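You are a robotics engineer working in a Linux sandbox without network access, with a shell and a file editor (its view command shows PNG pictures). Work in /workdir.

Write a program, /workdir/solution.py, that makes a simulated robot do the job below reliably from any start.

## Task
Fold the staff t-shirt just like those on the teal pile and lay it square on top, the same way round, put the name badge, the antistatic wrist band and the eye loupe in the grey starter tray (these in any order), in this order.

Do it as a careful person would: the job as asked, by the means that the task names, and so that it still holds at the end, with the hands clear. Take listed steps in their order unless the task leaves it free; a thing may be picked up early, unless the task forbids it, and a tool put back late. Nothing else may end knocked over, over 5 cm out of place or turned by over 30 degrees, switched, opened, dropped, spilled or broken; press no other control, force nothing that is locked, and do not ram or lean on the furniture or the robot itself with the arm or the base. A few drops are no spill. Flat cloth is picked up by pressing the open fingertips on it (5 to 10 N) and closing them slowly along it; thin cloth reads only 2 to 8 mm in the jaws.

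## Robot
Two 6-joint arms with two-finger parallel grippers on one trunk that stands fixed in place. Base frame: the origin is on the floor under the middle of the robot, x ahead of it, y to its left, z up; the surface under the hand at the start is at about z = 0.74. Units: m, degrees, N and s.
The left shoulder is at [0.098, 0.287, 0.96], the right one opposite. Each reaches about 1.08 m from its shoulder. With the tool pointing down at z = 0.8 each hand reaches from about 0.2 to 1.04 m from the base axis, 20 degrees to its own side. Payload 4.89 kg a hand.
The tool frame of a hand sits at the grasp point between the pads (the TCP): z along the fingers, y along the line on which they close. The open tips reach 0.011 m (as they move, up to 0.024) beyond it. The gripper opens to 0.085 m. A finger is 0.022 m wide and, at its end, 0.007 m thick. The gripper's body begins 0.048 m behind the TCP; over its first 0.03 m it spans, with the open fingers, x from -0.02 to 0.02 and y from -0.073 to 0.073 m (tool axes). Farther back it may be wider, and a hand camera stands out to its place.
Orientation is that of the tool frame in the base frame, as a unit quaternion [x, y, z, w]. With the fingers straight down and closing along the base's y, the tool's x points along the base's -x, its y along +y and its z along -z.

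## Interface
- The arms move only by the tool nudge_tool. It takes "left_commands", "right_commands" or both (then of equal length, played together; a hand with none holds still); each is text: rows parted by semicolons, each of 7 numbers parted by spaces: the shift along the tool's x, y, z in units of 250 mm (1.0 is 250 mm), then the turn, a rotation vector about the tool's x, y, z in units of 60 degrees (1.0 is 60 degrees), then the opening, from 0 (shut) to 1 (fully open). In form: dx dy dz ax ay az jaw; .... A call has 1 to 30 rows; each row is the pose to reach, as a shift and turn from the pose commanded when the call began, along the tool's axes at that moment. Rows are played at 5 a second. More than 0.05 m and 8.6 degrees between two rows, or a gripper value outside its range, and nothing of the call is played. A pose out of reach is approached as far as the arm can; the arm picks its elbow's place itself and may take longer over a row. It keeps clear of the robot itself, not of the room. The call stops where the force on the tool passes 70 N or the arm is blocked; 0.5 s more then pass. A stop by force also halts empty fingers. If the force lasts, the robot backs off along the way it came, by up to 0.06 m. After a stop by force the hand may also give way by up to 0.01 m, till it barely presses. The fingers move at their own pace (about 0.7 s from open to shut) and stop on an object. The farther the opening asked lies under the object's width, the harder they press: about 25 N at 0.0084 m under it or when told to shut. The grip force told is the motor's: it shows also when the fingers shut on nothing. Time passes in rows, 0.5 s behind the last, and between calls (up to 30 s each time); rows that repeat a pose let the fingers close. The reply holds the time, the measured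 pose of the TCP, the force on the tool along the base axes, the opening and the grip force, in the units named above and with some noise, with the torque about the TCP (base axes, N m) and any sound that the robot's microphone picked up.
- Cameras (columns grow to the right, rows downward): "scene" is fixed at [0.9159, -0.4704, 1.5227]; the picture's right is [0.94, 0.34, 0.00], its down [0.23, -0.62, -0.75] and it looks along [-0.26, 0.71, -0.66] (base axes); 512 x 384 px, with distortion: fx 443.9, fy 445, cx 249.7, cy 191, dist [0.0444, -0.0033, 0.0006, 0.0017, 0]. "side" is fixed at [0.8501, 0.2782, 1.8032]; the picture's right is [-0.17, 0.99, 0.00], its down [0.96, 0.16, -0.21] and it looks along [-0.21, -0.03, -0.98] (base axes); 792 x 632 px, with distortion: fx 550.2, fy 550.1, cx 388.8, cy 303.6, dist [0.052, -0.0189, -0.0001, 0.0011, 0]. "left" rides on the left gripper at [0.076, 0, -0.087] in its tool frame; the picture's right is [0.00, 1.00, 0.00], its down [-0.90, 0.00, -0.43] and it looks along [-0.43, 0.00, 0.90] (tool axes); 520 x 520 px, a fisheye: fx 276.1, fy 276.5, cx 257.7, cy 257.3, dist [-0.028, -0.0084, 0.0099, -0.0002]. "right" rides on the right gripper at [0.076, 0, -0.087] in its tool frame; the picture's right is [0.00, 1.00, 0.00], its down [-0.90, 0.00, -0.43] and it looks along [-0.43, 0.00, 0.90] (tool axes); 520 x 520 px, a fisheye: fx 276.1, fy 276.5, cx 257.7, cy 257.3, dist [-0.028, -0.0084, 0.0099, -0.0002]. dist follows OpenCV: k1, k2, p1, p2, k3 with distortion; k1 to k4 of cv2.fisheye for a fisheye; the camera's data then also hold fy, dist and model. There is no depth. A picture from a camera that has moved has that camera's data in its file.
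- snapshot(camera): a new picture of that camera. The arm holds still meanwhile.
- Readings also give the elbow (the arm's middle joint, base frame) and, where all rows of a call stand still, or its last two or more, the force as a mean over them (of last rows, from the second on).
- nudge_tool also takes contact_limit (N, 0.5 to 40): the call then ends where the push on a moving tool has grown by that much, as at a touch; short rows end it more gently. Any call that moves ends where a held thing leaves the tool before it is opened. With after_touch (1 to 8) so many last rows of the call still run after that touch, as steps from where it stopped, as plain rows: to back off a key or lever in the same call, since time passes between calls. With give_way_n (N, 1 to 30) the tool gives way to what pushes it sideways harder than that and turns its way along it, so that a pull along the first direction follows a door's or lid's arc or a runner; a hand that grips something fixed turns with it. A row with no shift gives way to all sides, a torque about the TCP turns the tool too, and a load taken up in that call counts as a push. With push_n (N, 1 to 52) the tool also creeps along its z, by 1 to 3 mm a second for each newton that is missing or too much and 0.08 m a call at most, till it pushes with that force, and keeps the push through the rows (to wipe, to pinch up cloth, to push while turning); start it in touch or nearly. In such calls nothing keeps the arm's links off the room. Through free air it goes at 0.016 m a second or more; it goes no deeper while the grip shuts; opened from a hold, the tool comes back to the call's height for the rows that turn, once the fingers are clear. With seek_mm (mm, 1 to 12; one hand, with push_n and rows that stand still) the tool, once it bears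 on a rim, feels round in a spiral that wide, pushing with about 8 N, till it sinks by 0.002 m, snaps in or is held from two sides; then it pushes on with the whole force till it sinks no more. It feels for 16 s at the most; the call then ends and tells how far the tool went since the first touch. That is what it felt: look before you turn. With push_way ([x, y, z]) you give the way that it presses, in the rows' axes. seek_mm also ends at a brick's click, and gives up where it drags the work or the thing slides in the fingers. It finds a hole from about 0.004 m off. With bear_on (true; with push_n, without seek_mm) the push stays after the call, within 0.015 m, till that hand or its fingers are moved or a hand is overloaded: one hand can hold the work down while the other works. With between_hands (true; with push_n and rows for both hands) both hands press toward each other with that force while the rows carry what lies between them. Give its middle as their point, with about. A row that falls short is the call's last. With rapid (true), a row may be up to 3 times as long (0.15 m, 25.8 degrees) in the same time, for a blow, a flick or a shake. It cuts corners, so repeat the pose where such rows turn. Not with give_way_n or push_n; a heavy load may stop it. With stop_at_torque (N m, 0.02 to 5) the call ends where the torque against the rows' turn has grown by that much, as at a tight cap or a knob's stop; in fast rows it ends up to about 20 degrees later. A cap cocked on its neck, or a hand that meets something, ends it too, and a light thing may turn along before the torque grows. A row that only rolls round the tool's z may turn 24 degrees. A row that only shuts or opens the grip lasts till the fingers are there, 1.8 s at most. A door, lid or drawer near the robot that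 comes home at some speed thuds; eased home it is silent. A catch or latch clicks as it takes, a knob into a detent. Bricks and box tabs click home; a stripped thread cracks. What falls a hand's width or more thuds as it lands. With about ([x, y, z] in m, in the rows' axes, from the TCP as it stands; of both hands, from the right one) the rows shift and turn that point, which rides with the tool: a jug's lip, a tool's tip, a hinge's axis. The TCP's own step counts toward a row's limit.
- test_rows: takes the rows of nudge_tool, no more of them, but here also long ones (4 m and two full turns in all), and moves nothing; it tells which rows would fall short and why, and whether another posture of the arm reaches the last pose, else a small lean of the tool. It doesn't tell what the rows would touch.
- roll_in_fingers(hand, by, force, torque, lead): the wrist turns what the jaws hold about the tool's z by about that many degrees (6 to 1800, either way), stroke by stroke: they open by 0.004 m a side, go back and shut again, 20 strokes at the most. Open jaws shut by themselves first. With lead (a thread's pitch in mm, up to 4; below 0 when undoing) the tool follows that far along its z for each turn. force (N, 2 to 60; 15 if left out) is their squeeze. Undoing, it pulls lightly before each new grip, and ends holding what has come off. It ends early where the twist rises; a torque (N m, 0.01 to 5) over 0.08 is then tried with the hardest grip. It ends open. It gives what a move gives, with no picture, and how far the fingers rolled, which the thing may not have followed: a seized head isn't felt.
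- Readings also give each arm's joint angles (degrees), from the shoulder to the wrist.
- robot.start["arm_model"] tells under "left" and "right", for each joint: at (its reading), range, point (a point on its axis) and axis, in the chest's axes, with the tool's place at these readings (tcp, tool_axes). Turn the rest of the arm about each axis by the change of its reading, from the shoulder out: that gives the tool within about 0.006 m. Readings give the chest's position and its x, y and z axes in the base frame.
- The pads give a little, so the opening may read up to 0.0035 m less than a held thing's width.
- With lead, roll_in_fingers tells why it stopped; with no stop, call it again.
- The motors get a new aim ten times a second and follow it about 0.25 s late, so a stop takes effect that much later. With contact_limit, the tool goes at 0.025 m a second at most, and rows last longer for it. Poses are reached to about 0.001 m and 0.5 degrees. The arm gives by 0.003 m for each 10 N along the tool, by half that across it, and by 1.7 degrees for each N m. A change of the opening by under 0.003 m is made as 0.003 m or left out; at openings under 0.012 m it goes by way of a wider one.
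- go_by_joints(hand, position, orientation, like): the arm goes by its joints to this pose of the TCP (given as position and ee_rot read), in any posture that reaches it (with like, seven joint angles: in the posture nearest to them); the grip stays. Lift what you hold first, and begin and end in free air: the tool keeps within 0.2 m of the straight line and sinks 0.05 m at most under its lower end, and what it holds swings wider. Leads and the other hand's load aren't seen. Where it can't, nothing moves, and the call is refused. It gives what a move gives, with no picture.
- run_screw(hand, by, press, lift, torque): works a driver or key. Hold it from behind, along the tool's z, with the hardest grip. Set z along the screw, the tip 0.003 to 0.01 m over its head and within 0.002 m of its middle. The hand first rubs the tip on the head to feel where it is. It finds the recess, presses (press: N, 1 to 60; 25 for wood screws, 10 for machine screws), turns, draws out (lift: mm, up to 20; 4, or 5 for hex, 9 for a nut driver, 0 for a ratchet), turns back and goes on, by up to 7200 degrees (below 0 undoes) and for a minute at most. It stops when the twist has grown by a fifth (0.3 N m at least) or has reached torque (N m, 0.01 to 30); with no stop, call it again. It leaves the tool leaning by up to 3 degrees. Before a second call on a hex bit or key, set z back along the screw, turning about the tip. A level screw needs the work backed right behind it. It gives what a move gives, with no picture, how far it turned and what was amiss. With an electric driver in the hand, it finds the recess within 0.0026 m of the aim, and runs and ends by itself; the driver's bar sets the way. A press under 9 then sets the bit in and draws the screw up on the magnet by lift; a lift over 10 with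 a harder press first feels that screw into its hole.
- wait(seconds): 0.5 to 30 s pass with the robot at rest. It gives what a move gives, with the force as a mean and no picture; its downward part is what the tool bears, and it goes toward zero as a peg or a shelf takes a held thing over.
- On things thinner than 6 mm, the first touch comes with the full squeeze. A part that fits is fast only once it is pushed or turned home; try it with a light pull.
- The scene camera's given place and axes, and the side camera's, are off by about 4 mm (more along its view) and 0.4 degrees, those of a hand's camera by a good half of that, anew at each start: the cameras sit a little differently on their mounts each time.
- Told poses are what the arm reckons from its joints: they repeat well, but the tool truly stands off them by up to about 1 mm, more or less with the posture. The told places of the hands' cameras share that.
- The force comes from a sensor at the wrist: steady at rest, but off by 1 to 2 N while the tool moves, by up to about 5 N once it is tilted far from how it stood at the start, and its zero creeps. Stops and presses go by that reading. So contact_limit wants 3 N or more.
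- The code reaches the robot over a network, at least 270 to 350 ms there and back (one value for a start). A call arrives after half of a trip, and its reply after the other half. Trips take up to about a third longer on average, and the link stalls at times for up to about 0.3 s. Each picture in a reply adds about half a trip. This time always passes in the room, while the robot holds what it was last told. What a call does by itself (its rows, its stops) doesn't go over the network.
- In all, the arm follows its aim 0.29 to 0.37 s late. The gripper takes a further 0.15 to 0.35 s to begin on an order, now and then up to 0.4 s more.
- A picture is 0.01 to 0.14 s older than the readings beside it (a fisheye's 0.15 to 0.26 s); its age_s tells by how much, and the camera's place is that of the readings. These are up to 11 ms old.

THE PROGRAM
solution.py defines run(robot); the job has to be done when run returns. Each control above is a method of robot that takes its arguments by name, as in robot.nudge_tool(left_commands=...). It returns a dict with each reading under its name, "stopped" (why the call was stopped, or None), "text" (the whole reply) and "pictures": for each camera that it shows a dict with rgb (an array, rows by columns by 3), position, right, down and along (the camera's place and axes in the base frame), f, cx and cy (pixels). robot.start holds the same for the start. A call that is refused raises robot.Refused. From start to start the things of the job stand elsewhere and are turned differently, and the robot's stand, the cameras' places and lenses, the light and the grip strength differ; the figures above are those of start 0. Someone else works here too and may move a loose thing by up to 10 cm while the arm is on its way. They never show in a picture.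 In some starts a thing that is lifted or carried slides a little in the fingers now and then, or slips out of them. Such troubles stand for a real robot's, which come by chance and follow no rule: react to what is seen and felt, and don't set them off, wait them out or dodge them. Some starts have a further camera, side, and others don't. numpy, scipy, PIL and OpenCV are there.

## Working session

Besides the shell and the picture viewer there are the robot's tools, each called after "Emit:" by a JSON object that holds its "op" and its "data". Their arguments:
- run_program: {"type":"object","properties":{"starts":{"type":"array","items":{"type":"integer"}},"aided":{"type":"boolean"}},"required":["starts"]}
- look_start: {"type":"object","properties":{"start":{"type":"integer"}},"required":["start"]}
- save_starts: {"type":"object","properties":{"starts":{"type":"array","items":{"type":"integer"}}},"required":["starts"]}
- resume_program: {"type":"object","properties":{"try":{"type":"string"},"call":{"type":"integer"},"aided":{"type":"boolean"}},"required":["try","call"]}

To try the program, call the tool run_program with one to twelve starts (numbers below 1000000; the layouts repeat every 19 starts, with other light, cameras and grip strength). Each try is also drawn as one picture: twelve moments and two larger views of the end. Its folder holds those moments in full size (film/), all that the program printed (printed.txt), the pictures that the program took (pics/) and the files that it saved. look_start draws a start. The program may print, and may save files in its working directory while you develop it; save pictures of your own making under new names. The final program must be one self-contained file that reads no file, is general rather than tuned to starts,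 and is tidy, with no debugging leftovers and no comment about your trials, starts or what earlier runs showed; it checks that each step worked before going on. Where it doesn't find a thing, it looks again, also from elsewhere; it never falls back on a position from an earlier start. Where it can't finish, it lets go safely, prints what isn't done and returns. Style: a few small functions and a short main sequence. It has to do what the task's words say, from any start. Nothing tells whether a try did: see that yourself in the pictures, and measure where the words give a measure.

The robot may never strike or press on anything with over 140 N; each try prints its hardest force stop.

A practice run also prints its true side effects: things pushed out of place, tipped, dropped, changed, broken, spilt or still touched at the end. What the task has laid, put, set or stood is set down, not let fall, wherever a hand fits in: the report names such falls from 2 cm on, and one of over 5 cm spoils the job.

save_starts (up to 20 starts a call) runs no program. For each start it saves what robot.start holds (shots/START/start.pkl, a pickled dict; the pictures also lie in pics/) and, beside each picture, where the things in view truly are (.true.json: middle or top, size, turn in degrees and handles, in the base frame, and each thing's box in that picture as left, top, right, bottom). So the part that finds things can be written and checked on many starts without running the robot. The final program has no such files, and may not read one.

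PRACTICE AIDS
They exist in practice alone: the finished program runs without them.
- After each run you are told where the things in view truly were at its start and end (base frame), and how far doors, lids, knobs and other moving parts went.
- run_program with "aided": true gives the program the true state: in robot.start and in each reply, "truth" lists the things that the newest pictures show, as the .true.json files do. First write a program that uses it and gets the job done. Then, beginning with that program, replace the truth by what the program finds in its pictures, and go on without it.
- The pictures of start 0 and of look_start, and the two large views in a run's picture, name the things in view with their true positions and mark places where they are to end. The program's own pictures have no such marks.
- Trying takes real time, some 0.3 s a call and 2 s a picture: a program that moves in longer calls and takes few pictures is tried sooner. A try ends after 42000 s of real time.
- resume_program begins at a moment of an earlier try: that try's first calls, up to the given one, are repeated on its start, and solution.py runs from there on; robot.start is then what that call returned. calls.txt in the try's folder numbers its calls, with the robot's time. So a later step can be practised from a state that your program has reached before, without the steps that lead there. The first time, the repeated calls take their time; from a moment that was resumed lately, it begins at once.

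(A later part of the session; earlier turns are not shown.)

View /tmp/m.jpg

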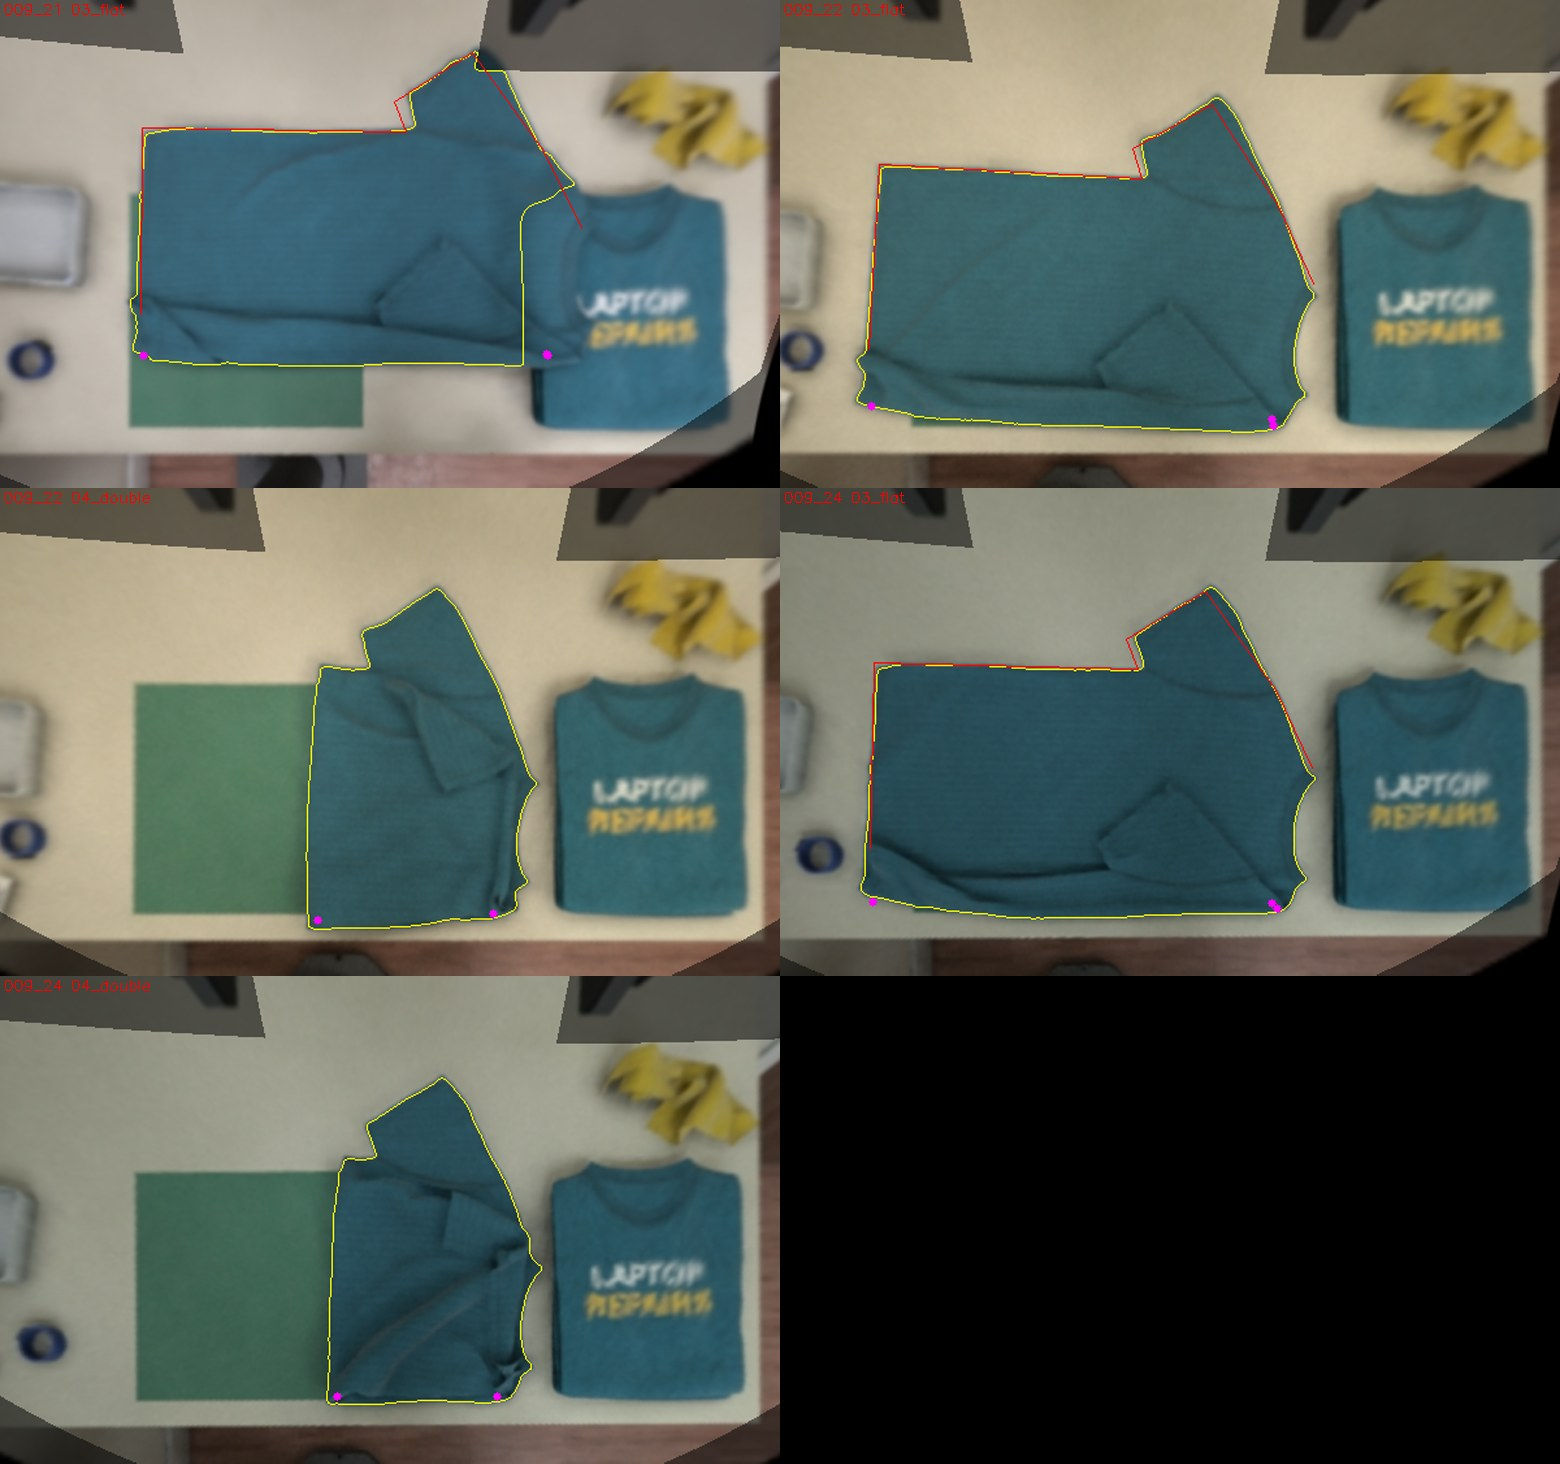

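View /workdir/runs/009_start24/film.png

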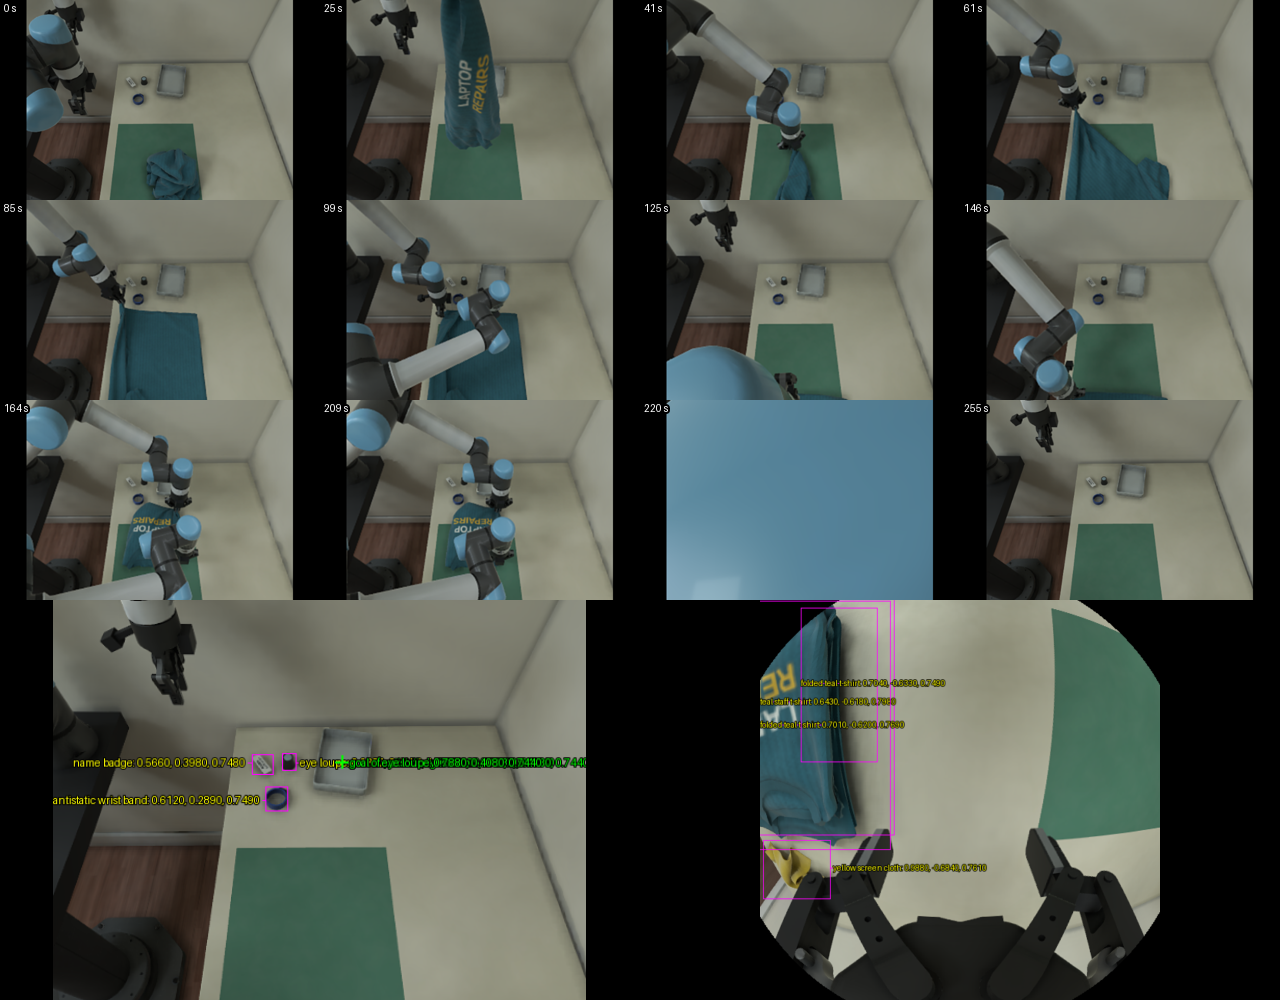

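```bash
cd /workdir; for d in 008_start62 009_start0 008_start0; do echo == $d; cut -c1-260 runs/$d/trace.txt | sed -n 3,13p; done; python3 dev/cam.py; cat dev/kin.py
```

```text
== 008_start62
   t=6.2/5 l[0.345, 0.442, 1.094] f[-0.4, 0.1, -0.3] w85.0 r[0.714, -0.643, 1.123] f[-0.4, -0.2, 0.4] w85.0  
        own [[0.665, -0.112, 0.744], [0.769, -0.081, 0.742], [0.683, -0.232, 0.752], [0.688, -0.043, 0.741]] neck [0.871, -0.13, 0.744] open 0.12 top 0.884
   t=10.9/18 l[0.345, 0.441, 1.094] f[-0.1, -0.2, 0.2] w85.0 r[0.703, -0.229, 0.771] f[-0.1, -0.5, 0.5] w42.5  
        own [[0.665, -0.112, 0.744], [0.769, -0.081, 0.742], [0.684, -0.233, 0.748], [0.688, -0.043, 0.741]] neck [0.871, -0.129, 0.744] open 0.12 top 0.884
   t=18.8/203 l[0.345, 0.441, 1.094] f[-0.1, -0.3, 0.2] w85.0 r[0.704, -0.229, 0.768] f[0.4, -1.7, 8.0] w6.6 {'push_n': 7, 'push_way': [-0.0072, -0.0, 1.0]} 
        own [[0.665, -0.112, 0.744], [0.769, -0.081, 0.742], [0.699, -0.236, 0.749], [0.688, -0.043, 0.741]] neck [0.871, -0.13, 0.744] open 0.12 top 0.884
   t=23.8/307 l[0.45, 0.3, 1.104] f[-0.3, 0.6, 0.2] w85.0 r[0.646, 0.017, 1.534] f[1.0, -1.9, 2.9] w0.0  stopped in row 22 (right hand): the held thing left the tool; the commanded pose is now the measured one
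        own [[0.572, -0.018, 0.741], [0.668, -0.003, 0.742], [0.541, 0.042, 0.792], [0.705, -0.047, 0.741]] neck [0.544, 0.037, 0.759] open 0.12 top 0.861
== 009_start0
   t=4.5/5 l[0.411, 0.381, 1.115] f[-0.3, 0.6, -0.1] w85.1 r[0.623, -0.181, 1.284] f[-0.5, 1.4, 0.9] w85.1  
        own [[0.545, -0.114, 0.744], [0.652, -0.095, 0.742], [0.55, -0.235, 0.752], [0.575, -0.048, 0.741]] neck [0.748, -0.153, 0.744] open 0.12 top 0.884
   t=8.6/9 l[0.411, 0.381, 1.115] f[-0.5, 0.1, -0.8] w85.1 r[0.667, -0.649, 1.123] f[-0.2, 0.1, 0.4] w85.1  
        own [[0.545, -0.114, 0.744], [0.652, -0.095, 0.742], [0.55, -0.235, 0.752], [0.575, -0.048, 0.741]] neck [0.748, -0.153, 0.744] open 0.12 top 0.884
   t=13.4/44 l[0.411, 0.381, 1.115] f[0.1, 0.3, -0.2] w85.1 r[0.568, -0.237, 0.773] f[-0.4, -0.3, 0.4] w42.9  
        own [[0.545, -0.114, 0.744], [0.652, -0.095, 0.742], [0.55, -0.237, 0.75], [0.575, -0.048, 0.741]] neck [0.748, -0.153, 0.744] open 0.12 top 0.884
   t=21.0/396 l[0.411, 0.381, 1.115] f[-0.1, 0.7, 0.0] w85.1 r[0.568, -0.237, 0.768] f[-0.4, 0.0, 7.5] w6.4 {'push_n': 7, 'push_way': [-0.0066, 0.0029, 1.0]} 
        own [[0.545, -0.114, 0.744], [0.652, -0.095, 0.742], [0.563, -0.244, 0.745], [0.575, -0.048, 0.741]] neck [0.748, -0.153, 0.744] open 0.11 top 0.884
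   t=25.0/493 l[0.45, 0.3, 1.104] f[0.0, 0.3, -0.5] w85.1 r[0.629, -0.05, 1.382] f[-2.3, 1.3, 3.2] w0.0  stopped in row 16 (right hand): the held thing left the tool; the commanded pose is now the measured one
        own [[0.541, -0.113, 0.742], [0.651, -0.1, 0.742], [0.488, -0.149, 0.741], [0.576, -0.048, 0.741]] neck [0.622, -0.142, 0.761] open 0.14 top 0.845
== 008_start0
   t=6.3/6 l[0.411, 0.381, 1.115] f[-0.1, 0.4, -0.2] w85.1 r[0.666, -0.65, 1.124] f[-0.7, 0.7, -0.1] w85.1  
        own [[0.545, -0.114, 0.744], [0.652, -0.095, 0.742], [0.55, -0.235, 0.752], [0.575, -0.048, 0.741]] neck [0.748, -0.153, 0.744] open 0.12 top 0.884
   t=11.3/17 l[0.411, 0.381, 1.115] f[0.0, -0.5, 0.2] w85.1 r[0.568, -0.236, 0.774] f[-0.2, 0.0, -0.2] w42.9  
        own [[0.545, -0.114, 0.744], [0.652, -0.095, 0.742], [0.55, -0.237, 0.75], [0.575, -0.048, 0.741]] neck [0.748, -0.153, 0.744] open 0.12 top 0.884
   t=19.4/201 l[0.411, 0.381, 1.115] f[0.3, -0.3, 0.0] w85.1 r[0.57, -0.236, 0.768] f[0.4, -1.1, 7.5] w7.7 {'push_n': 7, 'push_way': [-0.0068, -0.0042, 1.0]} 
        own [[0.545, -0.114, 0.744], [0.652, -0.095, 0.742], [0.565, -0.242, 0.749], [0.575, -0.048, 0.741]] neck [0.748, -0.153, 0.744] open 0.11 top 0.884
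   t=25.0/315 l[0.45, 0.3, 1.104] f[0.8, 0.3, -0.3] w85.1 r[0.643, 0.015, 1.535] f[-2.7, 2.3, 2.1] w4.0  
        own [[0.667, 0.082, 0.789], [0.681, -0.021, 1.009], [0.655, 0.025, 1.524], [0.662, -0.027, 0.893]] neck [0.627, 0.089, 1.234] open 0.07 top 1.553
   t=29.7/408 l[0.64, 0.081, 1.044] f[-0.4, 0.2, -0.6] w85.1 r[0.652, -0.418, 1.14] f[-1.2, 1.4, 2.1] w3.5  
        own [[0.668, 0.056, 0.758], [0.653, -0.226, 0.751], [0.652, -0.418, 1.121], [0.668, -0.158, 0.741]] neck [0.611, -0.41, 0.813] open 0.2 top 1.139
   t=34.9/506 l[0.665, 0.038, 0.77] f[-0.4, 0.3, 0.0] w42.9 r[0.652, -0.417, 1.14] f[-1.2, 1.0, 1.8] w3.5  
import numpy as np, pickle
from scipy.spatial.transform import Rotation as Rot
AM=pickle.load(open('/workdir/shots/0/start.pkl','rb'))['arm_model']
C=np.array([0,0,0.96])
def fk(h,q):
    m=AM[h]; R=np.eye(3); t=np.zeros(3); pts=[];axs=[]
    for i in range(7):
        p=np.array(m['point'][i]); a=np.array(m['axis'][i])
        pts.append(R@p+t+C); axs.append(R@a)
        if i==2: continue
        Q=Rot.from_rotvec(a/np.linalg.norm(a)*np.radians(q[i]-m['at'][i])).as_matrix()
        t=R@(p-Q@p)+t; R=R@Q
    return R@np.array(m['tcp'])+t+C, R@np.array(m['tool_axes']).T, np.array(pts), np.array(axs)
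def ik(h,p,r,q0=None,it=60):
    q=np.array(AM[h]['at'] if q0 is None else q0,float); Rt=r.as_matrix(); lim=np.array(AM[h]['range'])
    for _ in range(it):
        P,R,pts,axs=fk(h,q)
        e=np.r_[p-P,0.3*Rot.from_matrix(Rt@R.T).as_rotvec()]
        if np.linalg.norm(e)<2e-4: break
        J=np.vstack([np.cross(axs,P-pts).T,0.3*axs.T])
        dq=J.T@np.linalg.solve(J@J.T+1e-4*np.eye(6),e); dq*=min(1,0.25/np.abs(dq).max())
        q=np.clip(q+np.degrees(dq),lim[:,0],lim[:,1])
    return q,np.linalg.norm(e),pts
```

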